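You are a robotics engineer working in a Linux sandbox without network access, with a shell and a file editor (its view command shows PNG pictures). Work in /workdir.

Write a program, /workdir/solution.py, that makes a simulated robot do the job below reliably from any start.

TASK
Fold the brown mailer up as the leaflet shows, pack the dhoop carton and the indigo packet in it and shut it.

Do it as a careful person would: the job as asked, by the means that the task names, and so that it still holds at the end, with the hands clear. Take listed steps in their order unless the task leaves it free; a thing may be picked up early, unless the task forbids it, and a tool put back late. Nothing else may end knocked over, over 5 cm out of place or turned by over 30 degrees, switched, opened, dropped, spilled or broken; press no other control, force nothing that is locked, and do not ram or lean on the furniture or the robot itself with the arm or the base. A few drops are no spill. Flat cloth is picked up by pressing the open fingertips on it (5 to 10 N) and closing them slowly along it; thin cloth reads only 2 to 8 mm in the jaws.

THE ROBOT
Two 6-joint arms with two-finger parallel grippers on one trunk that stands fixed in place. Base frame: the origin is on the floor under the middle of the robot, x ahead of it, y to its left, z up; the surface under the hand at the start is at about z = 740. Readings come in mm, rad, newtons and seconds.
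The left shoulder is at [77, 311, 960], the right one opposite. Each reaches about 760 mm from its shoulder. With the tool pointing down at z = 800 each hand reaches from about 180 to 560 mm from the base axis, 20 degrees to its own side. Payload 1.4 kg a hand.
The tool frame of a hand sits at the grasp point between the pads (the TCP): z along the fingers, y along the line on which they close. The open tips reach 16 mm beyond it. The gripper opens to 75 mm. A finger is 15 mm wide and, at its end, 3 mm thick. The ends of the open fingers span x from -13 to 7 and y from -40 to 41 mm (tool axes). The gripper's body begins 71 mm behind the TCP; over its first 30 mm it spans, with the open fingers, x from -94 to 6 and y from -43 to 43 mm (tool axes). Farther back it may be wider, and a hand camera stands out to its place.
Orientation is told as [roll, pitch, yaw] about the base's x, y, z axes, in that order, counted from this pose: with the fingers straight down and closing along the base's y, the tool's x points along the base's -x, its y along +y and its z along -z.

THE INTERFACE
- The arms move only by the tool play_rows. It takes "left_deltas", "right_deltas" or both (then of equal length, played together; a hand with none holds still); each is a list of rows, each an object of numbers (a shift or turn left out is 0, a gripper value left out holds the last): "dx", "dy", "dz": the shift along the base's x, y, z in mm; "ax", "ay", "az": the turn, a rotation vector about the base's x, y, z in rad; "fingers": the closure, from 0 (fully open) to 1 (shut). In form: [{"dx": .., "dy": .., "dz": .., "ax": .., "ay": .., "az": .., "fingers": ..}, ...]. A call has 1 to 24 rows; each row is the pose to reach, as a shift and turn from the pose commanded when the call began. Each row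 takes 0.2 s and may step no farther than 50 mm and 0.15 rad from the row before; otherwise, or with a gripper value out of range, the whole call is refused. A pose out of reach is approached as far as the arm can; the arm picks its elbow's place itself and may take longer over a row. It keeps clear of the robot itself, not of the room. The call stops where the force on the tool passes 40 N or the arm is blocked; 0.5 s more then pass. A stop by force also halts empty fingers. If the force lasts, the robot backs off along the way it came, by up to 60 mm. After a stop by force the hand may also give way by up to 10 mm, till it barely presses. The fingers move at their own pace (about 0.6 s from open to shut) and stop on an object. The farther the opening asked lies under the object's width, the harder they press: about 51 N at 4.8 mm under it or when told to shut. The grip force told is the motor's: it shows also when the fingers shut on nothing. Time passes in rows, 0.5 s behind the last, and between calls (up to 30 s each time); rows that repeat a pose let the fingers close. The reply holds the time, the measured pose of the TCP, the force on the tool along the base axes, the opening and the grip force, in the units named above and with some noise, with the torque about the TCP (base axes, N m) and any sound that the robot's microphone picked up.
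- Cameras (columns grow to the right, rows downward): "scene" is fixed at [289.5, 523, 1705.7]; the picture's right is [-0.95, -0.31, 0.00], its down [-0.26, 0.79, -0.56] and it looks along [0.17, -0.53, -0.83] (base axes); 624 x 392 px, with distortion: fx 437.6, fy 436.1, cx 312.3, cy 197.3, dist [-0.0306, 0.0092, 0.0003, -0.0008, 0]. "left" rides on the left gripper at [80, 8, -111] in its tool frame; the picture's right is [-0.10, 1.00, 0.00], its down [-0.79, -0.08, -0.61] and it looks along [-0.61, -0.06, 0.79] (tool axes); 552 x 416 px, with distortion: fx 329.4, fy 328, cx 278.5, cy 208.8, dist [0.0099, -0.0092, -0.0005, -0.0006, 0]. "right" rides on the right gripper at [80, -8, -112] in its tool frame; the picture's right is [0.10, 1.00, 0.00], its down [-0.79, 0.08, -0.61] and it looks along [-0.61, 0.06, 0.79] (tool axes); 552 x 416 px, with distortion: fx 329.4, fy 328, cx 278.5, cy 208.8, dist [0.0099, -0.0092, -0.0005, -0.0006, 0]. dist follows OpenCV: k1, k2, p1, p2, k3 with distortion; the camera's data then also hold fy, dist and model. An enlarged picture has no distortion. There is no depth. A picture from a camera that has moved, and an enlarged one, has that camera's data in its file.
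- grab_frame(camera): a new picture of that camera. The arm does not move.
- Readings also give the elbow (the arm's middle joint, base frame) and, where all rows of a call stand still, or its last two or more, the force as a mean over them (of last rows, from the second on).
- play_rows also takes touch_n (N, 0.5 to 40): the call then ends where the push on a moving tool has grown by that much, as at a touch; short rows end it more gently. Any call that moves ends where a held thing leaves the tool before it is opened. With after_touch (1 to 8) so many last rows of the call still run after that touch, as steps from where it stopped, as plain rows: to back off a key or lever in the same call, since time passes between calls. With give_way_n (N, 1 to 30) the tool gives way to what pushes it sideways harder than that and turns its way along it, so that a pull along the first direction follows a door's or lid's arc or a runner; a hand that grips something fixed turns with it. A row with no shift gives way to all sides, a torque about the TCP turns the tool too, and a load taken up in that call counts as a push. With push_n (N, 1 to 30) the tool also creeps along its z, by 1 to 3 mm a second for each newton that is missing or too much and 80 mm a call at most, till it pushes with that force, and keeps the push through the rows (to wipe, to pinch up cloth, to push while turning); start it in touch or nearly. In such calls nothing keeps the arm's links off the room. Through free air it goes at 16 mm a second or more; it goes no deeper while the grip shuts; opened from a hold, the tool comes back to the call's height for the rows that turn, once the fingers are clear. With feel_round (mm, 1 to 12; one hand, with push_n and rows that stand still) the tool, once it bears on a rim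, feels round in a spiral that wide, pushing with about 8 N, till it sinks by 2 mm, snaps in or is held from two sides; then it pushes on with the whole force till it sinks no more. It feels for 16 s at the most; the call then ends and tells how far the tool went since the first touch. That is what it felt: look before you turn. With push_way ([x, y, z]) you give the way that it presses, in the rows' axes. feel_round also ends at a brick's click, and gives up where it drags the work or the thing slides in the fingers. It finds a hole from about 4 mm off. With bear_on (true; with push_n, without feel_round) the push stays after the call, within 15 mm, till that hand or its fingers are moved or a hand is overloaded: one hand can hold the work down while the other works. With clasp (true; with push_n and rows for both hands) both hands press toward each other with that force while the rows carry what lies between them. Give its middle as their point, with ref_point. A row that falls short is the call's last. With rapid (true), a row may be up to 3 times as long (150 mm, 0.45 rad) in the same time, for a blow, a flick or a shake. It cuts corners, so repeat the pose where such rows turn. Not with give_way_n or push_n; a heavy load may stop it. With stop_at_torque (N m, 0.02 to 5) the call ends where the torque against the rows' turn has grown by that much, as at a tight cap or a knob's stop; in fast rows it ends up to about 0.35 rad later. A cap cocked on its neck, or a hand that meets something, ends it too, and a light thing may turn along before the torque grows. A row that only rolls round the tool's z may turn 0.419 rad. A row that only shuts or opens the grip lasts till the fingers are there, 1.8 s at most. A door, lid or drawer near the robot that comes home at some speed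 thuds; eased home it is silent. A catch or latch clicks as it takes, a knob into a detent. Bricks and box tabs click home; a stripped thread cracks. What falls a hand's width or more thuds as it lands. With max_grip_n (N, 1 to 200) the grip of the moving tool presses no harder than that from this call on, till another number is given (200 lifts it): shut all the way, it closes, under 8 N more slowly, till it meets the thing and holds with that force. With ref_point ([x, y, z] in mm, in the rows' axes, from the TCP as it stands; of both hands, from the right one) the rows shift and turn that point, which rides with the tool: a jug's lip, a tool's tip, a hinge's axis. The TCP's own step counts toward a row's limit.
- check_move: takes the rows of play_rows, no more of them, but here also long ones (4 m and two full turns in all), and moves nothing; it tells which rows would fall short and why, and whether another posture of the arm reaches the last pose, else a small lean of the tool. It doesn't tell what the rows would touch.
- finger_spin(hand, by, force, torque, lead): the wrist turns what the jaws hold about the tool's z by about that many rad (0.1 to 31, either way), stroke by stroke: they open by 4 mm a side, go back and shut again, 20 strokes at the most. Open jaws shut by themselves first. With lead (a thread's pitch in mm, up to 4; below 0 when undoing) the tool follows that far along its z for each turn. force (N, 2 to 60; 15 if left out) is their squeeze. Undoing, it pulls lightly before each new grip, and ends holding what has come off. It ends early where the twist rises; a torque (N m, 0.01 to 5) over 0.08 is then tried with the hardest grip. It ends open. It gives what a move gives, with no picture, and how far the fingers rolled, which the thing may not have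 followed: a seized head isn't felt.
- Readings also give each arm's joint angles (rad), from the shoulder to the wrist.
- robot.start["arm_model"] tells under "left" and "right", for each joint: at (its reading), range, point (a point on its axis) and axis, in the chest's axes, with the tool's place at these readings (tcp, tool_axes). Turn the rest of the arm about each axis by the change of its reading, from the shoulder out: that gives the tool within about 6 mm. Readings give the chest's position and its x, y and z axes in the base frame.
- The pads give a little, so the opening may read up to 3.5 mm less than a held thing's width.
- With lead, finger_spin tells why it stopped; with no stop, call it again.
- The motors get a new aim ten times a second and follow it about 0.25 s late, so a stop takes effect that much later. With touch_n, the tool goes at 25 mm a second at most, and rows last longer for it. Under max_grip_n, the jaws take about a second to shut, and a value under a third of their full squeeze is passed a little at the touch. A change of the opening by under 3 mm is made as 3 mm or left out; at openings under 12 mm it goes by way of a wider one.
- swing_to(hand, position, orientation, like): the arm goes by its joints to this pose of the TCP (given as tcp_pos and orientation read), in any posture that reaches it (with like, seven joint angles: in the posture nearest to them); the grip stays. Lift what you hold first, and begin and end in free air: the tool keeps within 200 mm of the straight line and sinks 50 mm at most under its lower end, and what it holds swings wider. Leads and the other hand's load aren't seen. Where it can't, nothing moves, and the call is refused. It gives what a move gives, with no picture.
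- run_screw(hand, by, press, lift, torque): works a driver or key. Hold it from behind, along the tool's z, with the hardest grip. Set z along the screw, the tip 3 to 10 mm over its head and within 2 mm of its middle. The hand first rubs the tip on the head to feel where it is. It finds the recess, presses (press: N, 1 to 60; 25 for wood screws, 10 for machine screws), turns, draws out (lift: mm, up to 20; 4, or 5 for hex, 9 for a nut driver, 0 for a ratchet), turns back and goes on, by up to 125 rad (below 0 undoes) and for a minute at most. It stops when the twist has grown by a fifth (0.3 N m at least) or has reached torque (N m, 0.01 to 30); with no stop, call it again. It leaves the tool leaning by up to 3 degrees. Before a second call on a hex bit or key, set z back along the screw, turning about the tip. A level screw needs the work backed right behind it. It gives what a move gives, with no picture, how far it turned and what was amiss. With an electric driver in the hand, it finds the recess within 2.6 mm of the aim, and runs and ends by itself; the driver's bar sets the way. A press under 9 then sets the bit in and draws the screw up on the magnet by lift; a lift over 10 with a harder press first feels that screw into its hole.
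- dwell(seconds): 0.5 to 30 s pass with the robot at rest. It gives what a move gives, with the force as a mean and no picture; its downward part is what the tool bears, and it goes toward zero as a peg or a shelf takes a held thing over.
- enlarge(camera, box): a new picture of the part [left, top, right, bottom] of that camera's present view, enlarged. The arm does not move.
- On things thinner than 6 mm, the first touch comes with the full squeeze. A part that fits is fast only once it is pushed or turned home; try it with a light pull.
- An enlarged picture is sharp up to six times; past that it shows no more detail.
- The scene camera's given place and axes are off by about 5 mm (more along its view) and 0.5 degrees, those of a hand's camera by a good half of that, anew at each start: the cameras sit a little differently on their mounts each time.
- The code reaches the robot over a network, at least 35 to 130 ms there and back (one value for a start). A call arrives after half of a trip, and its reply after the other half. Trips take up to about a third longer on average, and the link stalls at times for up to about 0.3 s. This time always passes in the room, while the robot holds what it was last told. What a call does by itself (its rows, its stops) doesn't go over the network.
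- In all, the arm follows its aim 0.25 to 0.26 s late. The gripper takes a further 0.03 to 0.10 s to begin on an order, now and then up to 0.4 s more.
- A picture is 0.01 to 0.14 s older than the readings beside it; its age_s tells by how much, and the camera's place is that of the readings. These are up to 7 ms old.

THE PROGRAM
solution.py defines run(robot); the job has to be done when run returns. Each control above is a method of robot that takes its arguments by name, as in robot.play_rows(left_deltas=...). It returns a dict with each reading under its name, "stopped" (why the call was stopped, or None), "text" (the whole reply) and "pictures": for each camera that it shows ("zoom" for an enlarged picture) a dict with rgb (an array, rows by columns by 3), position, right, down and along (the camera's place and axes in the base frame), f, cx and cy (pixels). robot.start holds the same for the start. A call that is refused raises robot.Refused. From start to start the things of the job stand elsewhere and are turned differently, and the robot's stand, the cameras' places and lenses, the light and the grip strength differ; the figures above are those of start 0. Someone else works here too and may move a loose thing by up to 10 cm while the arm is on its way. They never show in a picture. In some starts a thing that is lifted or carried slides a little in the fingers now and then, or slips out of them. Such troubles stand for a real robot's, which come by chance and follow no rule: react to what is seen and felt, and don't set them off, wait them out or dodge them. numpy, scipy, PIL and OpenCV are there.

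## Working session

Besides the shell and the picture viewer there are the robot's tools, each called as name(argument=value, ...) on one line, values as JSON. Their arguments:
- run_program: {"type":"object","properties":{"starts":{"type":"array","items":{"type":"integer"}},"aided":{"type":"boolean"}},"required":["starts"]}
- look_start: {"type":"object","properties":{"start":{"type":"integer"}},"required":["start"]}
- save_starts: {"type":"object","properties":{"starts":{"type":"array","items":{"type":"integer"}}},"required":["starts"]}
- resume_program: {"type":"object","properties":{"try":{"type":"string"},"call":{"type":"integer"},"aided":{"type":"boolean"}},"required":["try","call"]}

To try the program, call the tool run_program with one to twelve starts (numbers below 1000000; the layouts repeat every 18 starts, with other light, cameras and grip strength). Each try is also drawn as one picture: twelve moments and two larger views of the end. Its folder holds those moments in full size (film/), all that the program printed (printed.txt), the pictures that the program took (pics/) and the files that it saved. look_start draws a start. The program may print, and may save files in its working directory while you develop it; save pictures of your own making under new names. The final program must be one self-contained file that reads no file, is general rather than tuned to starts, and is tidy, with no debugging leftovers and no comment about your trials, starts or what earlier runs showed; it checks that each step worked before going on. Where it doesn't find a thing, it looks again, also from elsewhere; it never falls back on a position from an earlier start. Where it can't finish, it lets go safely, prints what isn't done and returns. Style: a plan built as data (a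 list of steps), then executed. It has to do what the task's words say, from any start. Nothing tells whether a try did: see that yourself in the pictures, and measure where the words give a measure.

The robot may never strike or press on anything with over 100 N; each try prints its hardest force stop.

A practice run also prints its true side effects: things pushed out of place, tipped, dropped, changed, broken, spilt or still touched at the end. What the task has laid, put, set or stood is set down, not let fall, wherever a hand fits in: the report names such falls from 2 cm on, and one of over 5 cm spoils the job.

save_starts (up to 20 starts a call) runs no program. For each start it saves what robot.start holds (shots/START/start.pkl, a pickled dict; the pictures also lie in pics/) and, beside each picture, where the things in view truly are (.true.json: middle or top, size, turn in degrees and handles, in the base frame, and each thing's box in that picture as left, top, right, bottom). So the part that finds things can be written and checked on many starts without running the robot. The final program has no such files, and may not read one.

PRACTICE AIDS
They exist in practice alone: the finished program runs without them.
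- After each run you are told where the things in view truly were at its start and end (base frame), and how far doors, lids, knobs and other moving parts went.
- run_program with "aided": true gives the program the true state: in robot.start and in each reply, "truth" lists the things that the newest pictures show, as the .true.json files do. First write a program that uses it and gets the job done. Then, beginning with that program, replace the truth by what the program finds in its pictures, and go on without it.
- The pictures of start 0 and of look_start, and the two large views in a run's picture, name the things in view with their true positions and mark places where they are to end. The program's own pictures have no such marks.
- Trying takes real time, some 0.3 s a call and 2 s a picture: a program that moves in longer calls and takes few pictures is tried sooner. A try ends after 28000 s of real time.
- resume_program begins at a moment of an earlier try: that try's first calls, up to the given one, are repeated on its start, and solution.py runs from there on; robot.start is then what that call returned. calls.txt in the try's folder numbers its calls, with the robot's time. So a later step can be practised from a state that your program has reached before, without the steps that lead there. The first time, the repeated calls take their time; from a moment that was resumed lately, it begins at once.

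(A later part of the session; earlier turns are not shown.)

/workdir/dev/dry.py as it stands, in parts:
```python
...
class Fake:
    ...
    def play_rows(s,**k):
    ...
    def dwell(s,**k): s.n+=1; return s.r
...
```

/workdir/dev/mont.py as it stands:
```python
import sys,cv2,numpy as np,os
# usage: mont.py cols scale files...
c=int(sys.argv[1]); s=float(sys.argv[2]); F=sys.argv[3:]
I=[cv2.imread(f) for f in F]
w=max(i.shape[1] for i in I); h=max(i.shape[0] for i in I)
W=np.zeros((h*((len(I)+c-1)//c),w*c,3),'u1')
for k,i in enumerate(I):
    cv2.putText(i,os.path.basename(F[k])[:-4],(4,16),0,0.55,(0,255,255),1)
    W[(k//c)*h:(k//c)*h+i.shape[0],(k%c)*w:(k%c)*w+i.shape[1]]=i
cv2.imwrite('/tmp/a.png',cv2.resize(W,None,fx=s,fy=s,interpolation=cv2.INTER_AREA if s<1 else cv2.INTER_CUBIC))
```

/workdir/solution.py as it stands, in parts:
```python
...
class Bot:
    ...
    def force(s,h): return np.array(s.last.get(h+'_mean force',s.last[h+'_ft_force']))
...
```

View /tmp/a.png

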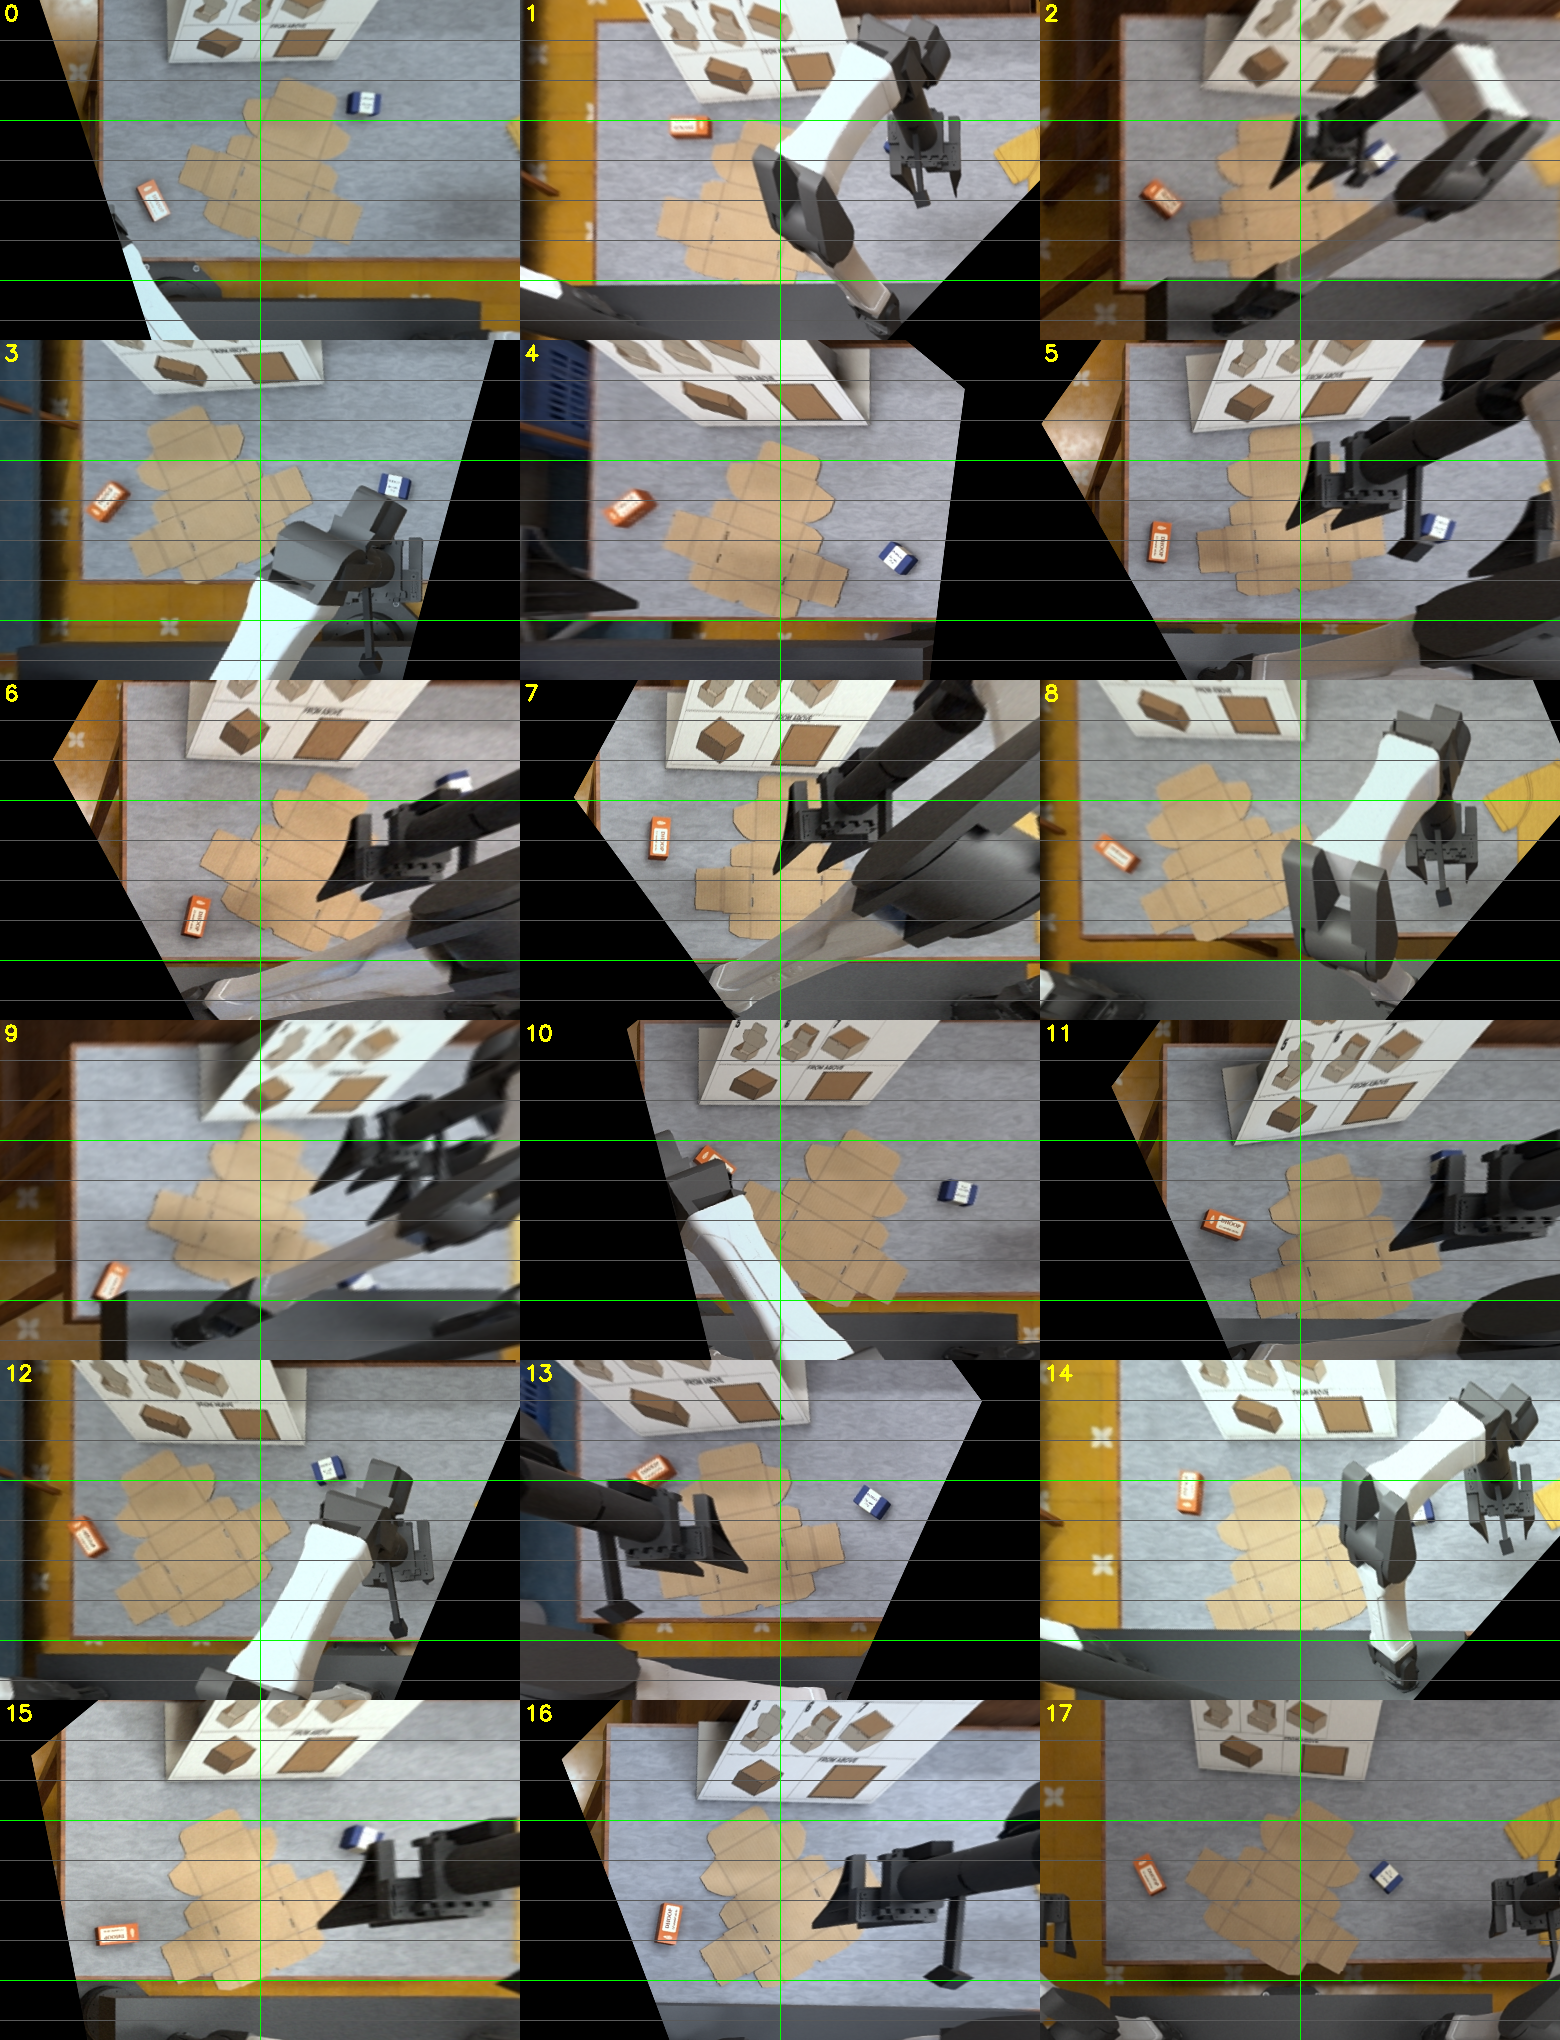

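```bash
cd /workdir
sed -n '/^def run/,$p' runs/005_start5/solution.py; python3 dev/cal.py runs/005_start{5,7,13} | head -30; python3 dev/cal2.py; python3 dev/mont.py 3 1 shots/{5,7,9}/pics/000_left.png shots/{5,4,9}/pics/000_right.png
```

```text
def run(robot):
    b=Bot(robot); D=[]; rng=np.random.default_rng(1)
    c=np.array(b.truth['brown mailer']['centre'])
    for h,sg in (('left',1),('right',-1)):
        home=b.cmd[h]; n=0
        while n<16:
            R=Rz(rng.uniform(-25,25))@Rx(rng.uniform(-40,40))@Ry(rng.uniform(-35,35))@Rz(-sg*rng.uniform(-30,130))@R0
            look=R@A(-.61,0,.79)
            if look[2]>-0.6: continue
            cam=c+A(rng.uniform(-30,60),rng.uniform(-60,60),0)-(R@A(-.45,0,.89))*rng.uniform(220,330)
            p=cam-R@A(80,0,-111)
            body=p+R@A(-94,0,-71)
            if p[2]<800 or body[2]<830 or p[0]>480 or body[0]>540 or cam[0]<200: continue
            q,e=b.kin[h].ik(p,R,b.q(h))
            if e>0.1 or (np.minimum(q-b.kin[h].rng[:,0],b.kin[h].rng[:,1]-q)<0.15).any(): continue
            up=b.cmd[h][0].copy(); up[2]=max(up[2],p[2],880); 
            b.go(**{h:[(p,R,0)]},hold=3)
            pic=b.grab(h); n+=1
            D.append(dict(h=h,q=b.q(h),read=b.read(h),cmd=b.cmd[h],pic=pic,f=b.force(h)))
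        b.go(**{h:[(home[0],home[1])]})
    pickle.dump(dict(D=D,truth=b.truth,model=robot.start['arm_model'],scene=robot.start['pictures']['scene']),open('cal.pkl','wb'))
l 188 0.23 [ 2.4  9.9 -6.2] [ 1.1  3.2 -0.4] cmd-read [ 2.5 -0.6 -0.9]
l 212 0.19 [ 0.1  7.2 -5.9] [ 1.   3.  -0.1] cmd-read [-2.6 -2.4  1.6]
l 213 0.2 [ 0.2  7.2 -6.1] [ 1.   3.  -0.1] cmd-read [41.8 13.6 -5.7]
l 136 0.21 [ 3.2  5.9 -8.3] [ 0.1  4.2 -0.8] cmd-read [48.9 11.6  2.4]
l 111 0.17 [ 4.1 10.5 -4.3] [1.9 3.2 0.5] cmd-read [47.7 11.9  1.3]
l 131 0.18 [-0.3  4.5 -4.3] [-0.4  3.  -0.6] cmd-read [49.7 12.3  0.6]
l 132 0.19 [ 0.9  6.3 -4.3] [-0.3  3.2 -0.2] cmd-read [ 27.9 -24.3  13.7]
l 252 0.18 [ 3.5  6.7 -9.6] [ 1.9  2.  -1.3] cmd-read [ 28.7 -24.2  14.6]
l 171 0.2 [ 2.8  6.7 -9. ] [ 1.6  2.4 -1.4] cmd-read [ 29.4 -24.2  13.4]
l 154 0.11 [ 3.2  4.1 -8.2] [ 1.3  2.1 -2.1] cmd-read [27.9 25.8  4.6]
l 201 0.25 [-3.5  7.7 -2.9] [ 0.1  2.5 -0.5] cmd-read [28.5 24.9  6.2]
l 170 0.2 [-1.6 11.9 -5.8] [ 0.3  2.8 -0.4] cmd-read [ 22.6 -19.7  13.1]
l 124 0.24 [-1.1  7.   0.8] [-1.   3.1  0.3] cmd-read [ 21.5 -17.   23.7]
l 233 0.24 [-3.8  4.3 -2.4] [-0.5  2.5 -0.1] cmd-read [ 23.6 -16.2  23.8]
l 187 0.2 [0.1 2.8 2.2] [-1.4  2.1  0.6] cmd-read [ 21.6 -16.3  20.3]
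l 168 0.2 [-1.2 10.2 -7. ] [ 0.4  2.9 -0.1] cmd-read [ 19.6 -24.2  13.7]
r 224 0.18 [-3.  -3.6 -3.2] [ 0.2 -0.1  4.5] cmd-read [-1.9  2.3 -1.6]
r 177 0.11 [ 0.5 -4.8 -4.5] [0.  0.8 4.2] cmd-read [  4.9  52.6 -36.6]
r 211 0.13 [-5.3 -0.9 -1.6] [-0.4 -2.3  3.8] cmd-read [-17.7  44.5 -23.4]
r 162 0.25 [ 0.9 -4.5 -3.7] [1.1 0.3 4.1] cmd-read [ -9.2  44.4 -28.6]
r 149 0.14 [-5.4 -2.2 -3.4] [-1.1  1.1  4.4] cmd-read [ -8.7  45.5 -26.5]
r 259 0.22 [-0.8 -2.  -3.2] [ 1.1 -0.2  4.4] cmd-read [ -9.1  43.8 -30.3]
r 202 0.16 [-4.9  0.1  0.2] [-0.1 -1.9  3.9] cmd-read [-15.4  49.2 -36.7]
r 184 0.22 [ 1.3 -3.1 -3. ] [-1.6  1.6  3.9] cmd-read [-14.2  49.5 -39.9]
r 223 0.18 [-5.6 -1.2 -1.8] [ 0.2 -1.2  4.4] cmd-read [-13.5  49.5 -34.8]
r 222 0.19 [ 0.7 -4.5 -4.4] [0.6 0.4 4.1] cmd-read [ -1.1  60.2 -50.1]
r 195 0.13 [-4.5 -2.3 -4.7] [-1.3 -1.1  4.5] cmd-read [  2.1  60.3 -45.3]
r 162 0.1 [-6.9  1.2 -2.6] [-1.1 -1.6  4.3] cmd-read [ 16.2  53.8 -24.8]
r 265 0.16 [ 1.1 -2.6 -3.1] [-0.7 -1.9  4. ] cmd-read [ 13.8  51.8 -26.9]
r 263 0.16 [ 1.6 -4.2 -3.7] [-1.9  1.   4.3] cmd-read [ 15.7  54.9 -28.1]
start5 l 0 res [1.02 1.05 0.6  0.16 0.26 0.25] off [ 0.03 -0.16  0.16  0.9   0.99  0.94] cam [-1.54 -0.01  1.68] [ 0.04 -0.17 -0.01]
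start5 l 1 res [0.78 1.   0.61 0.15 0.26 0.23] off [ 0.04 -0.28  0.21  0.83  0.91  0.92] cam [-1.53  0.04  2.16] [-0.11  0.02 -0.01] cmp [ 0.01 -0.04  0.47  0.24 -1.43]
start5 l 2 res [0.68 0.9  0.6  0.17 0.24 0.25] off [ 0.08 -0.27  0.65  0.86  0.99  1.09] cam [-1.68 -0.    2.38] [-0.02  0.04 -0.02] cmp [ 0.   -0.15  0.28  0.31 -0.1 ] bl [-0.04  0.1   0.2  -0.02 -0.73]
start5 r 0 res [0.9  0.84 0.99 0.27 0.27 0.14] off [ 1.44 -0.85  0.63 -2.02  1.9  -1.57] cam [-2.1  -1.92  2.86] [-0.33  0.07  0.03]
start5 r 1 res [0.92 0.84 0.82 0.24 0.22 0.14] off [ 1.54 -1.53 -1.77 -1.71  1.93 -1.3 ] cam [-1.48 -1.79  3.69] [-0.21 -0.16  0.03] cmp [ 0.13  0.42 -0.14 -0.14  0.85]
start5 r 2 res [0.91 0.8  0.82 0.22 0.2  0.13] off [ 1.62 -1.48 -1.38 -1.66  1.64 -0.89] cam [-1.39 -1.96  3.89] [-0.25 -0.24  0.04] cmp [ 0.12  0.38 -0.26 -0.62  0.13] bl [ 0.02 -0.22  0.17  0.5   1.21]
start7 l 0 res [0.9  1.01 2.09 0.28 0.25 0.3 ] off [-1.05  0.41  0.38  0.7  -2.   -0.06] cam [-2.    2.53  3.13] [ 0.27 -0.47 -0.07]
start7 l 1 res [0.95 0.88 1.85 0.25 0.18 0.3 ] off [-1.06 -0.67  1.48  0.69 -2.02 -0.04] cam [-1.68  2.13  5.  ] [ 0.16 -0.5  -0.06] cmp [ 0.09 -0.24  0.78  0.36 -0.89]
start7 l 2 res [0.83 0.85 1.87 0.23 0.21 0.29] off [-1.06 -0.55  1.18  0.5  -2.03  0.05] cam [-1.7   2.19  5.01] [ 0.13 -0.48 -0.06] cmp [ 0.09 -0.23  0.69 -0.26 -0.05] bl [-0.09  0.19  0.28  0.19 -0.56]
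start7 r 0 res [0.67 0.97 1.11 0.11 0.15 0.2 ] off [ 0.36 -0.69  1.21 -2.17 -0.26 -0.43] cam [-2.    1.92  1.07] [ 0.16 -0.11 -0.06]
start7 r 1 res [0.55 0.8  0.74 0.15 0.15 0.18] off [ 0.39 -2.19  1.12 -1.92 -0.33 -0.38] cam [-2.44  1.55  3.36] [ 0.16 -0.14 -0.05] cmp [0.12 0.05 0.28 0.79 0.31]
start7 r 2 res [0.56 0.8  0.74 0.17 0.13 0.18] off [ 0.4  -1.86  1.15 -1.92 -0.33 -0.32] cam [-2.43  1.53  3.38] [ 0.16 -0.16 -0.05] cmp [0.11 0.01 0.19 0.52 0.04] bl [-0.3   0.18  0.08  0.06  0.33]
start13 l 0 res [1.09 1.58 1.26 0.29 0.3  0.22] off [-1.57  0.69 -0.57  2.31 -2.21 -0.7 ] cam [1.3  0.17 0.75] [ 0.   -0.27  0.01]
start13 l 1 res [1.09 1.61 1.1  0.32 0.28 0.22] off [-1.54  1.26 -0.87  2.2  -2.2  -0.64] cam [1.29 0.35 0.38] [ 0.   -0.26 -0.  ] cmp [-0.06  0.05  0.02 -0.23 -0.78]
start13 l 2 res [1.02 1.62 1.1  0.31 0.28 0.2 ] off [-1.52  1.1  -0.69  0.62 -2.2  -0.54] cam [1.31 0.36 0.46] [ 0.01 -0.24 -0.  ] cmp [-0.07  0.04 -0.08 -0.52 -0.09] bl [ 0.18 -0.11  1.68  0.09 -0.46]
start13 r 0 res [0.77 0.83 0.75 0.16 0.13 0.22] off [-0.28  0.65  0.05 -0.31 -0.92 -5.02] cam [ 1.16 -0.8  -1.31] [ 0.21 -0.08 -0.05]
start13 r 1 res [0.67 0.83 0.69 0.13 0.11 0.22] off [-0.28 -0.05 -1.53 -0.23 -0.88 -5.03] cam [ 0.87 -0.68  0.16] [ 0.18 -0.02 -0.05] cmp [0.05 0.28 0.42 0.07 0.38]
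start13 r 2 res [0.62 0.83 0.68 0.14 0.08 0.22] off [-0.27  0.01 -1.01 -0.31 -0.85 -4.97] cam [ 0.89 -0.7   0.1 ] [ 0.14 -0.03 -0.05] cmp [ 0.05  0.21  0.33 -0.65  0.05] bl [ 0.   -0.16  0.18  0.15  0.44]
fk-read [0.21 0.24 0.3  0.05 0.05 0.06] [ 0.    9.43  5.34  0.57  0.09 -0.01]
```

View /tmp/a.png

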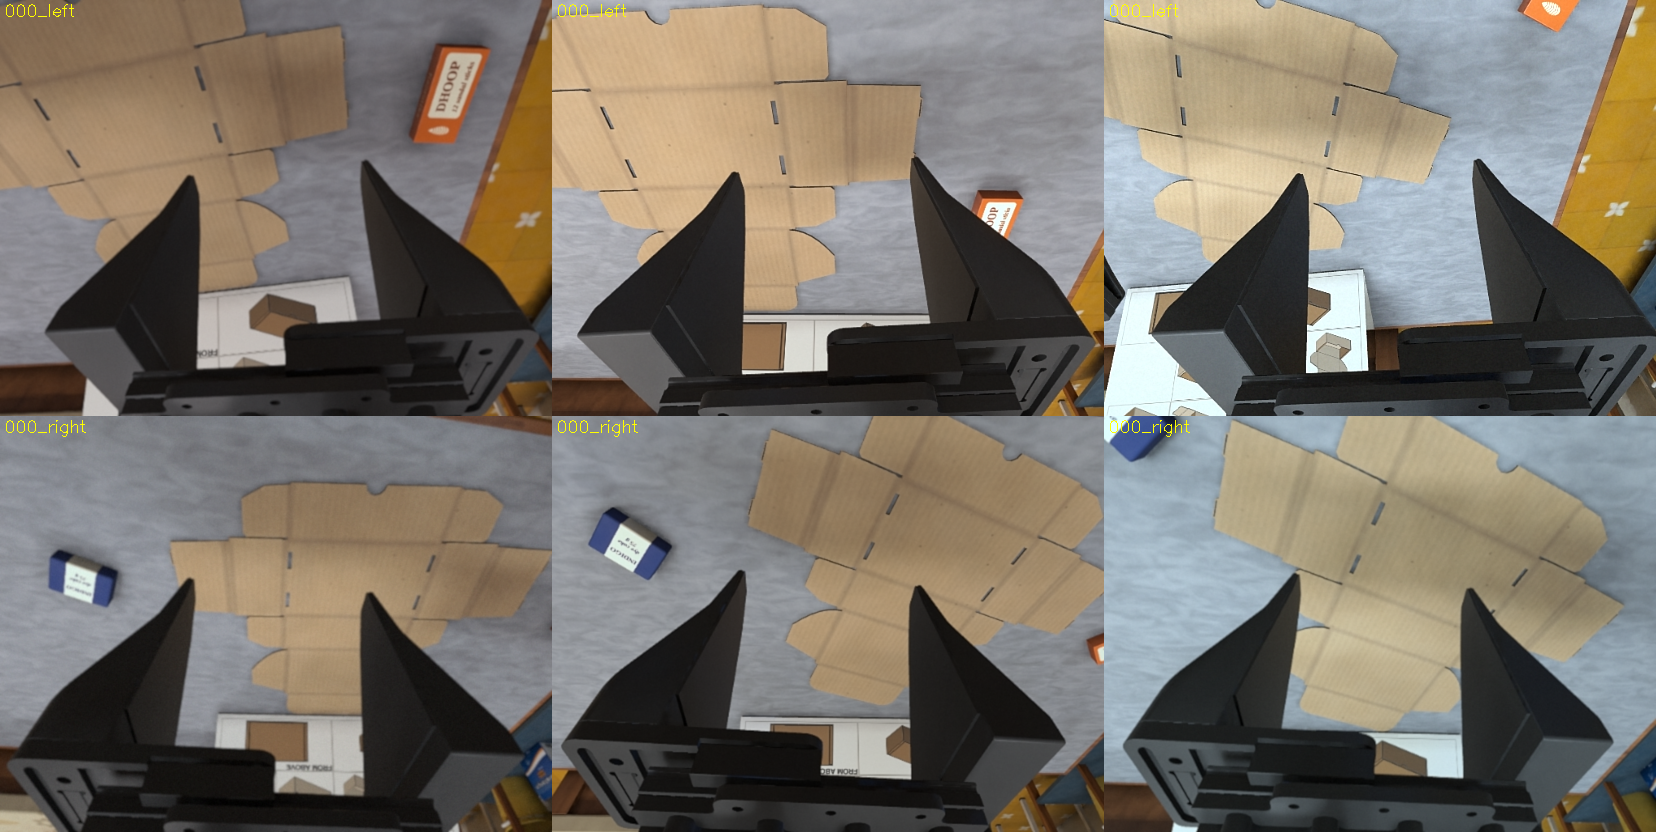

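```bash
cd /workdir && ls runs/0{32,33,34,48,49,50}*/pics/*_{left,right}.png | tr '\n' ' '; python3 dev/mont.py 3 1 $(ls runs/034*/pics/*_{left,right}.png | head -4) $(ls runs/048*/pics/*_{left,right}.png | tail -3) $(ls runs/033*/pics/*_left.png | tail -1)  $(ls runs/049*/pics/*_right.png | tail -1)
```

```text
runs/032_start5/pics/000_left.png runs/032_start5/pics/000_right.png runs/032_start5/pics/004_left.png runs/032_start5/pics/006_left.png runs/032_start5/pics/008_left.png runs/032_start5/pics/010_right.png runs/032_start5/pics/021_left.png runs/032_start5/pics/042_left.png runs/032_start5/pics/049_left.png runs/032_start5/pics/053_left.png runs/032_start5/pics/060_left.png runs/032_start5/pics/063_left.png runs/032_start5/pics/069_left.png runs/033_start5/pics/064_left.png runs/033_start5/pics/067_left.png runs/033_start5/pics/070_left.png runs/033_start5/pics/073_left.png runs/033_start5/pics/079_left.png runs/034_start5/pics/100_left.png runs/034_start5/pics/111_left.png runs/034_start5/pics/129_right.png runs/034_start5/pics/139_right.png runs/034_start5/pics/146_left.png runs/034_start5/pics/152_left.png runs/034_start5/pics/153_right.png runs/048_start5/pics/212_left.png runs/048_start5/pics/269_right.png runs/048_start5/pics/283_left.png runs/048_start5/pics/284_right.png runs/049_start5/pics/294_right.png runs/049_start5/pics/301_left.png runs/049_start5/pics/310_left.png runs/049_start5/pics/314_left.png runs/049_start5/pics/317_left.png runs/049_start5/pics/326_left.png runs/049_start5/pics/332_right.png runs/049_start5/pics/341_right.png runs/049_start5/pics/345_right.png runs/050_start5/pics/356_right.png runs/050_start5/pics/368_left.png runs/050_start5/pics/369_right.png runs/050_start5/pics/375_left.png runs/050_start5/pics/388_left.png runs/050_start5/pics/389_right.png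 ls: cannot access 'runs/033*/pics/*_right.png': No such file or directory
```

View /tmp/a.png

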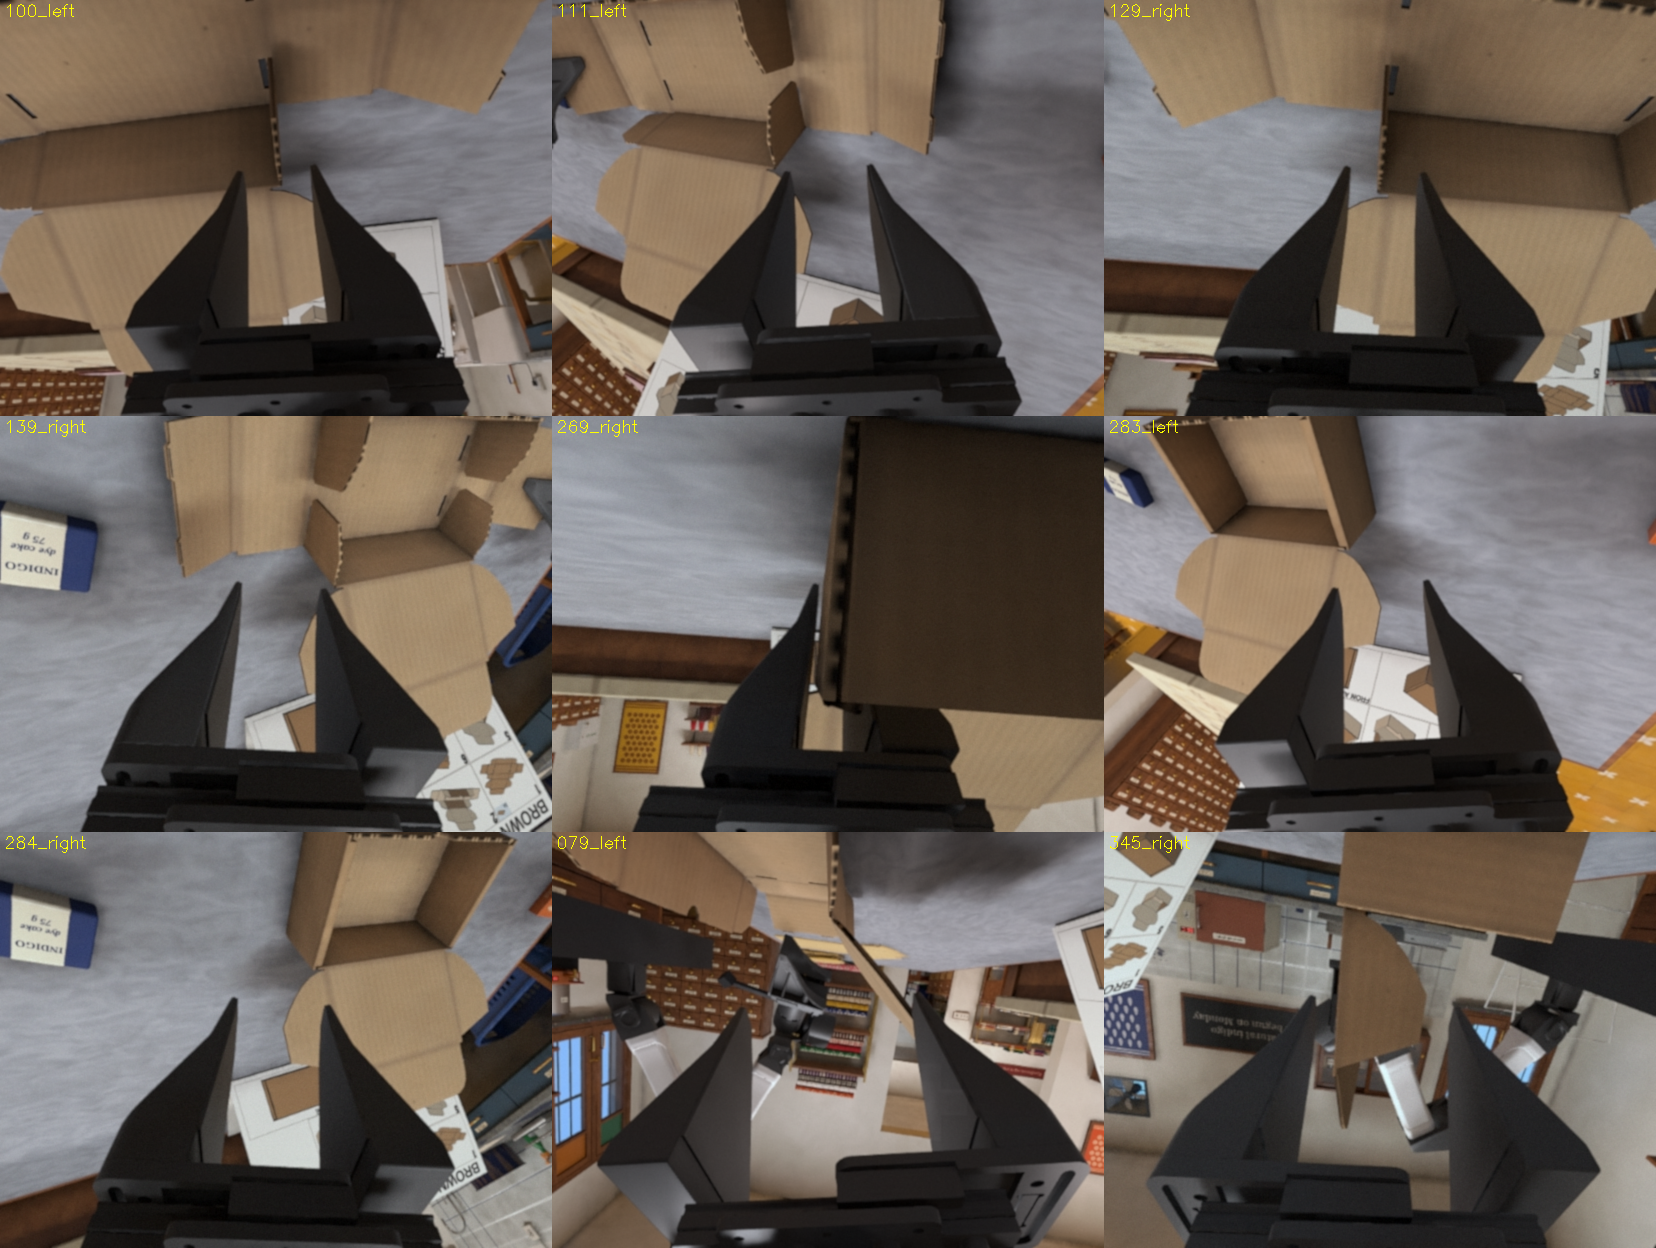

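```bash
mkdir -p /workdir/src && cd /workdir && cat > src/a_geometry.py <<'E'
"""Fold the brown mailer, pack the dhoop carton and the indigo packet in it, and shut it.

The hand cameras are first calibrated on the flat blank. From then on a hinged model of the mailer is
fitted to their pictures between the moves, and every move is laid out on that model. Card springs back
by about two fifths, so each crease is folded well past its final angle and held there for a while.

Lengths are in mm, forces in N and angles in degrees (joint angles in rad).
"""
from dataclasses import dataclass, replace
from functools import cached_property, partial
from itertools import product
from typing import Callable

import cv2
import numpy as np
from scipy.optimize import least_squares
from scipy.spatial.transform import Rotation

TABLE = 740.0
SIDES = {'left': 1, 'right': -1}
OTHER = {'left': 'right', 'right': 'left'}


class Trouble(Exception):
    """Something did not go as it should; the step is begun anew."""


# ---------------------------------------------------------------------------------------------------
# Vectors and poses
# ---------------------------------------------------------------------------------------------------

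def vec(*values):
    return np.array(values, float)


X, Y, Z = np.eye(3)


def sin(degrees):
    return np.sin(np.radians(degrees))


def cos(degrees):
    return np.cos(np.radians(degrees))


def rotation(vector):
    return cv2.Rodrigues(np.array(vector, float))[0]


def rotation_vector(turn):
    return Rotation.from_matrix(turn).as_rotvec()


def about(axis, degrees):
    return rotation(np.radians(degrees) * np.asarray(axis, float))


def pose(turn=np.eye(3), point=(0, 0, 0)):
    matrix = np.eye(4)
    matrix[:3, :3], matrix[:3, 3] = turn, point
    return matrix


def swing(turn, centre):
    """The pose that turns things about `centre`."""
    return pose(turn, centre - turn @ centre)


def apply(matrix, points):
    return np.asarray(points, float) @ matrix[:3, :3].T + matrix[:3, 3]


def difference(target, source):
    """Shift and rotation vector, in base axes, that take one pose to another."""
    return np.r_[target[:3, 3] - source[:3, 3], rotation_vector(target[:3, :3] @ source[:3, :3].T)]


def nudged(source, twist):
    return pose(rotation(twist[3:]) @ source[:3, :3], source[:3, 3] + twist[:3])


def corners(*spans):
    return np.array(list(product(*spans)), float)


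# ---------------------------------------------------------------------------------------------------
# The mailer. Its own axes start at the middle of its floor: u toward the lid, v to the left.
# ---------------------------------------------------------------------------------------------------

HALF_CARD = 1.5
FLOOR_U, LID_U, FLAP_U = 56.4, 121.5, 230.8
EAR_V, WING_V, OUTER_V, TOP_V, INNER_V, END_V = 90.0, 82.2, 93.3, 158.4, 165.1, 226.5


@dataclass
class Panel:
    parent: str
    crease: tuple
    outward: tuple
    outline: list


def blank_panels():
    def whole(half):
        return half + [(u, -v) for u, v in reversed(half) if v]

    panels = {
        'floor': Panel('', (0, 0), (0, 0), whole([(-FLOOR_U, OUTER_V), (FLOOR_U, OUTER_V)])),
        'front': Panel('floor', (-FLOOR_U, 0), (-1, 0), whole(
            [(-111, 0), (-113, 6), (-117, 9.5), (-121.4, 10.5), (-121.4, EAR_V), (-FLOOR_U, EAR_V)])),
        'back': Panel('floor', (FLOOR_U, 0), (1, 0), whole([(FLOOR_U, EAR_V), (LID_U, EAR_V)])),
        'lid': Panel('back', (LID_U, 0), (1, 0), whole([(LID_U, WING_V), (FLAP_U, WING_V)])),
        'flap': Panel('lid', (FLAP_U, 0), (1, 0), whole(
            [(FLAP_U, 77), (266, 77), (274.5, 75.3), (281.5, 70.6), (286.3, 63.5), (288, 55)])),
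    }
    ear = [(119.4, EAR_V), (117.5, 117), (103.5, 141.5), (63, 141.5), (59.3, 137.5), (59.3, EAR_V)]
    wing = [(123.5, WING_V), (125, 91), (129, 101), (135.5, 110), (144, 118.5), (155, 127.5),
            (169.5, 137.5), (203.5, 137.5), (222.8, WING_V)]
    for side, sign in SIDES.items():
        for name, parent, outline in (
                ('front_ear', 'front', [(-u, v) for u, v in ear]),
                ('back_ear', 'back', ear),
                ('wing', 'lid', wing),
                ('outer', 'floor', [(-57.5, OUTER_V), (-57.5, TOP_V), (57.5, TOP_V), (57.5, OUTER_V)]),
                ('top', f'{side}_outer', [(-53.3, TOP_V), (-53.1, INNER_V), (53.1, INNER_V), (53.3, TOP_V)]),
                ('inner', f'{side}_top', [(-53.1, INNER_V), (-50.5, END_V), (50.5, END_V), (53.1, INNER_V)])):
            panels[f'{side}_{name}'] = Panel(parent, (0, sign * outline[0][1]), (0, sign),
                                             [(u, sign * v) for u, v in outline])
    return panels


PANELS = blank_panels()
INDEX = {name: index for index, name in enumerate(PANELS)}
CREASES = list(PANELS)[1:]
PLACE = ['x', 'y', 'z', 'yaw', 'pitch', 'roll']


class Shape(dict):
    """Where the mailer lies and how far each panel is folded up from its parent.

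    A pitch above 0 lifts the front about the back crease, one below 0 the back about the front crease.
    """

    @classmethod
    def flat(cls, **place):
        return cls(dict.fromkeys(PLACE + CREASES, 0.0), **place)

    def but(self, side=None, **changes):
        """A changed copy; with `side`, plain names like `inner` mean that side's panel."""
        return Shape(self, **{name if name in self else f'{side}_{name}': value
                              for name, value in changes.items()})

    @cached_property
    def ground(self):
        """The mailer's level frame on the table."""
        return pose(about(Z, self['yaw']), (self['x'], self['y'], TABLE))

    @cached_property
    def frames(self):
        """For each panel, the pose that takes points of the flat blank to the base frame."""
        pivot = vec(FLOOR_U * np.sign(self['pitch']), 0, HALF_CARD)
        frames = [self.ground @ pose(about(X, self['roll']), self['z'] * Z) @ swing(about(Y, self['pitch']), pivot)]
        for name in CREASES:
            panel = PANELS[name]
            turn = about((panel.outward[1], -panel.outward[0], 0), self[name])
            frames.append(frames[INDEX[panel.parent]] @ swing(turn, vec(*panel.crease, HALF_CARD)))
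        return np.array(frames)

    def frame(self, panel):
        return self.frames[INDEX[panel]]

    def axes(self, panel):
        return self.frame(panel)[:3, :3]

    def point(self, panel, u, v, height=HALF_CARD):
        return apply(self.frame(panel), (u, v, height))

    def outline(self):
        return np.array([self.point(name, u, v) for name, panel in PANELS.items() for u, v in panel.outline])


E
cat > src/b_arms.py <<'E'
# ---------------------------------------------------------------------------------------------------
# The arms
# ---------------------------------------------------------------------------------------------------

DOWN = np.diag([-1.0, 1.0, -1.0])
WIDEST = 75.0
TIP = 16.0
JOINTS = [0, 1, 3, 4, 5, 6]
JOINT_STIFFNESS = vec(70, 80, 80, 11, 9, 5)          # N m per rad
SHELF_FRONT, SHELF_TOP = 164.0, 862.0                # the plate that the shoulders stand on
FINGER_SECTIONS = [(TIP, -6, 2), (0, -21, 6), (-20, -39, 14), (-40, -60, 25), (-56, -94, 30)]  # z, least x, depth


def hand_turn(side, lean=0, ahead=0, spin=0):
    """Fingers down, then spun, leant to the hand's own side, and pointed ahead."""
    sign = SIDES[side]
    return about(Y, -ahead) @ about(X, -sign * lean) @ about(Z, sign * spin) @ DOWN


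def pointing(along, across):
    """The tool's turn with its z along one direction and its x toward another."""
    z = vec(*along) / np.linalg.norm(along)
    x = vec(*across) - z * (z @ across)
    x /= np.linalg.norm(x)
    return np.column_stack([x, np.cross(z, x), z])


def hand_parts(opening):
    """Corner points of the two fingers, the palm, the motor and the camera, in the tool frame."""
    finger = np.vstack([corners((x, 6), (opening / 2, opening / 2 + depth), (z,)) for z, x, depth in FINGER_SECTIONS])
    reach = max(45, 30 + opening / 2)
    return [finger, finger * (1, -1, 1), corners((-94, 6), (-reach, reach), (-88, -56)),
            corners((-76, -13), (-31, 31), (-200, -88)), corners((-13, 93), (-20, 20), (-130, -106))]


@dataclass
class Aim:
    """A hand's goal: its `contact` point (tool frame) at `point`, pushing there with `force`."""
    point: np.ndarray
    turn: np.ndarray
    opening: float = None
    force: tuple = (0, 0, 0)
    contact: tuple = (0, 0, 0)

    @property
    def pose(self):
        return pose(self.turn, self.point - self.turn @ self.contact)

    def backed(self, distance):
        return replace(self, point=self.point - distance * self.turn[:, 2])

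    def pushing(self, force, at):
        """The same pose, with a force that acts at the point `at`."""
        return replace(self, point=at, force=force, contact=apply(np.linalg.inv(self.pose), at))


class Arm:
    """Kinematics of one arm. A posture is the true joint angles: the readings plus `offsets`."""

    def __init__(self, side, start):
        model = start['arm_model'][side]
        chest = pose(np.array(start['chest axes']).T, start['chest position'])
        self.home = np.array(model['at'])[JOINTS]
        self.low, self.high = np.array(model['range'])[JOINTS].T
        self.points = apply(chest, model['point'])[JOINTS]
        self.axes = np.array(model['axis'])[JOINTS] @ chest[:3, :3].T
        self.axes /= np.linalg.norm(self.axes, axis=1, keepdims=True)
        self.tool = chest @ pose(Rotation.from_matrix(np.array(model['tool_axes']).T).as_matrix(), model['tcp'])
        self.offsets = np.zeros(6)

    def chain(self, posture):
        """The tool's pose, and a point and the direction of each joint's axis."""
        moved, points, axes = np.eye(4), [], []
        for point, axis, angle in zip(self.points, self.axes, posture - self.home):
            points.append(apply(moved, point))
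            axes.append(moved[:3, :3] @ axis)
            moved = moved @ swing(rotation(axis * angle), point)
        return moved @ self.tool, np.array(points), np.array(axes)

    def forward(self, posture):
        return self.chain(posture)[0]

    def jacobian(self, posture, point):
        _, points, axes = self.chain(posture)
        return np.vstack([np.cross(axes, point - points).T, axes.T])

    def inverse(self, target, posture):
        """The posture nearest to `target` that is found from a given one, and what it misses by."""
        weights = vec(1, 1, 1, 200, 200, 200)
        for _ in range(60):
            reached = self.forward(posture)
            error = difference(target, reached) * weights
            if np.abs(error).max() < 0.02:
                break
            slope = self.jacobian(posture, reached[:3, 3]) * weights[:, None]
            step = np.linalg.solve(slope.T @ slope + 25 * np.eye(6), slope.T @ error)
            posture = np.clip(posture + step * min(1, 0.4 / np.abs(step).max()), self.low, self.high)
        return posture, np.linalg.norm(error)

    def posture_for(self, aim):
        x, y, _ = aim.pose[:3, 3] - self.points[0]
        for roll in (0, -1.5, 1.5):
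            posture, miss = self.inverse(aim.pose, vec(np.arctan2(y, x), 0.5, 1.5, 1, 1.57, roll))
            if miss < 1:
                break
        return posture, miss

    def room(self, aim):
        """How easily an aim is taken: the least of its margins to the joints' ends and to the shelf."""
        posture, miss = self.posture_for(aim)
        if miss > 1:
            return -miss
        x, _, z = apply(aim.pose, np.vstack(hand_parts(WIDEST))).T
        return min(np.degrees(np.minimum(posture - self.low, self.high - posture)).min(),
                   np.maximum(x - SHELF_FRONT, z - SHELF_TOP).min() / 2)

    def command(self, posture, aim):
        """The pose to ask for: the soft joints must be aimed beyond the posture to give the force."""
        torques = self.jacobian(posture, aim.point)[:3].T @ aim.force / 1000
        return self.forward(posture + torques / JOINT_STIFFNESS - self.offsets)


class Hands:
    """Plays aims on the robot and keeps its last readings."""

    def __init__(self, robot):
        self.robot = robot
        self.arms = {side: Arm(side, robot.start) for side in SIDES}
        self.readings = robot.start
        self.commanded = {side: self.read_pose(side) for side in SIDES}
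        self.clicks = 0

    def read_pose(self, side):
        turn = Rotation.from_euler('xyz', self.readings[f'{side}_orientation']).as_matrix() @ DOWN
        return pose(turn, self.readings[f'{side}_tcp_pos'])

    def joints(self, side):
        return np.array(self.readings[f'{side}_joint angles'])[JOINTS]

    def posture(self, side):
        arm = self.arms[side]
        return arm.inverse(self.read_pose(side), self.joints(side))[0] + arm.offsets

    def tool(self, side):
        """Where the tool truly is."""
        return self.arms[side].forward(self.posture(side))

    def here(self, side, opening=None):
        tool = self.tool(side)
        return Aim(tool[:3, 3], tool[:3, :3], opening)

    def opening(self, side):
        return self.readings[f'{side}_width']

    def wait(self, seconds):
        self.take(self.robot.dwell(seconds=seconds))

    def take(self, reply):
        self.readings = reply
        self.clicks += sum(line.count('click') for line in reply['text'].splitlines() if line.startswith('heard'))
        return reply

    def move(self, paths, step=40, rest=1, **options):
        """Takes each hand straight from aim to aim, `step` mm a row, and rests at the last."""
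        stations = {}
        for side, aims in paths.items():
            arm, posture = self.arms[side], self.posture(side)
            stations[side] = []
            for aim in aims:
                source = arm.forward(posture)
                twist = difference(aim.pose, source)
                for share in np.linspace(0, 1, 2 + int(np.linalg.norm(twist[3:]) / 0.3))[1:]:
                    posture, _ = arm.inverse(nudged(source, twist * share), posture)
                stations[side].append((arm.command(posture, aim), aim.opening))
        self.play(stations, step, rest, **options)

    def travel(self, aims, rest=2):
        """Takes each hand to one aim through free air, joint by joint."""
        stations = {}
        for side, aim in aims.items():
            arm = self.arms[side]
            way = np.linspace(self.posture(side), arm.posture_for(aim)[0], 5)[1:]
            stations[side] = [(arm.command(posture, aim), aim.opening) for posture in way]
        self.play(stations, 45, rest)

    def play(self, stations, step, rest, **options):
        rows = {side: [(self.commanded[side], None)] for side in stations}
        for goals in zip(*stations.values()):
            twists = [difference(goal, rows[side][-1][0]) for side, (goal, _) in zip(stations, goals)]
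            count = 1 + int(max(max(np.linalg.norm(t[:3]) / step, np.linalg.norm(t[3:]) / 0.13) for t in twists))
            for side, twist, (_, opening) in zip(stations, twists, goals):
                source = rows[side][-1][0]
                rows[side] += [(nudged(source, twist * (k + 1) / count), opening) for k in range(count)]
        rows = {side: path[1:] + path[-1:] * rest for side, path in rows.items()}
        while any(rows.values()):
            reply = self.take(self.robot.play_rows(
                **{f'{side}_deltas': [self.row(side, *goal) for goal in path[:24]] for side, path in rows.items()},
                **options))
            if reply['stopped']:
                self.commanded = {side: self.read_pose(side) for side in SIDES}
                raise Trouble(reply['stopped'])
            for side, path in rows.items():
                short = f'{side} hand out of reach' in reply['text']
                self.commanded[side] = self.read_pose(side) if short else path[:24][-1][0]
            if 'hand out of reach' in reply['text']:
                raise Trouble('a pose was out of reach')
            rows = {side: path[24:] for side, path in rows.items()}

    def row(self, side, goal, opening):
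        row = dict(zip(('dx', 'dy', 'dz', 'ax', 'ay', 'az'), difference(goal, self.commanded[side]).tolist()))
        if opening is not None:
            row['fingers'] = float(np.clip(1 - opening / WIDEST, 0, 1))
        return row


E
python3 - <<'E'
import pickle
st=pickle.load(open('/workdir/shots/5/start.pkl','rb'))
print(st.keys()); print({k:(v if k!='rgb' else v.shape) for k,v in st['pictures']['left'].items()}); print(st['arm_model']['left']); print(st['text'][:1500])
E
grep -h -E "out of reach|left the tool|STOP" runs/*/log.txt | cut -c1-330 | sort | uniq | shuf -n 8 --random-source=solution.py
```

```text
dict_keys(['stopped', 'text', 'clock', 'left_tcp_pos', 'left_orientation', 'left_ft_force', 'left_wrist_torque', 'left_width', 'left_grip_force', 'left_joint angles', 'left_elbow', 'right_tcp_pos', 'right_orientation', 'right_ft_force', 'right_wrist_torque', 'right_width', 'right_grip_force', 'right_joint angles', 'right_elbow', 'chest position', 'chest axes', 'pictures', 'arm_model'])
{'position': array([ 264.3,  204.3, 1083.1]), 'right': array([ 0.099 ,  0.9951, -0.0092]), 'down': array([ 0.7852, -0.0724,  0.615 ]), 'along': array([ 0.6112, -0.0681, -0.7885]), 'f': 329.4, 'cx': 278.5, 'cy': 208.8, 'fy': 328.0, 'dist': array([ 0.0099, -0.0092, -0.0005, -0.0006,  0.    ]), 'model': 'radial', 'age_s': 0.03, 'rgb': (416, 552, 3)}
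{'at': [0.30561, 0.2693, 0.0, 1.54758, 1.31929, 1.56259, 0.30578], 'range': [[-2.58309, 3.01942], [-1.53589, 2.05949], [0.0, 0.0], [0.03491, 3.05433], [-1.53589, 1.53589], [0.03491, 3.10669], [-2.05949, 2.05949]], 'point': [[60.0, 300.0, -40.9], [79.1, 294.0, 0.0], [79.1, 294.0, 0.0], [146.0, 272.8, 254.5], [386.6, 196.9, 253.0], [424.7, 185.0, 179.2], [387.1, 196.5, 143.7]], 'axis': [[0.0, 0.0, -1.0], [0.3008, 0.9537, 0.0], [0.0, 0.0, 0.0], [0.3008, 0.9537, 0.0], [0.3008, 0.9537, 0.0], [0.9537, -0.3008, 0.0055], [-0.0027, 0.0095, 1.0]], 'slides': [False, False, False, False, False, False, False], 'tcp': [343.4, 195.3, 12.6], 'tool_axes': [[-1.0, -0.0002, -0.0027], [-0.0002, 1.0, -0.0095], [0.0027, -0.0095, -1.0]]}
clock: 0.0
left_tcp_pos: [343.5, 194.9, 972.8]
left_orientation: [-0.009, -0.004, 0.0]
left_ft_force: [-0.3, 0.4, 0.0]
left_wrist_torque: [0.0, 0.01, 0.04]
left_width: 75.0
left_grip_force: 0.1
left_joint angles: [0.305, 0.269, 0.0, 1.548, 1.319, 1.562, 0.305]
left_elbow: [145.9, 272.9, 1214.0]
right_tcp_pos: [258.7, -85.5, 996.6]
right_orientation: [0.007, -0.002, 0.0]
right_ft_force: [-0.7, -0.3, 0.5]
right_wrist_torque: [0.01, -0.03, -0.02]
right_width: 75.0
right_grip_force: 0.0
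right_joint angles: [0.721, 0.194, 0.0, 1.545, 1.396, 1.566, 0.721]
right_elbow: [113.0, -253.0, 1218.8]
chest position: [-0.1, 0.0, 960.1]
chest axes: [[1.0, -0.0004, 0.0], [0.0004, 1.0, 0.0], [0.0, 0.0, 1.0]]
  >> right hand out of reach, approached as far as the arm can: row 12 (row 12: joint 6 at its end (1 is at the shoulder); short by 2.0 mm and 0.105 rad)
  >> left hand out of reach, approached as far as the arm can: row 1 (row 1: the arm would meet the other arm; short by 9.0 mm and 0.07 rad)
  >> left hand out of reach, approached as far as the arm can: row 2 (row 2: the arm would meet the other arm; short by 7.0 mm and 0.087 rad) | right hand out of reach, approached as far as the arm can: row 2 (row 2: the arm would meet the other arm; short by 3.0 mm and 0.052 rad)
STOP stopped in row 4 (left hand): the held thing left the tool; the commanded pose is now the measured one
  >> left hand out of reach, approached as far as the arm can: row 1 (row 1: the arm would meet the other arm; short by 20.0 mm and 0.052 rad)
  >> left hand out of reach, approached as far as the arm can: row 8 (row 8: the arm would meet the robot's body; short by 7.0 mm and 0.105 rad)
  >> left hand out of reach, approached as far as the arm can: row 1 (row 1: the arm would meet the other arm; short by 3.0 mm and 0.017 rad)
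  >> right hand out of reach, approached as far as the arm can: row 10 (row 10: the arm would meet the robot's body; short by 6.0 mm and 0.087 rad)
```

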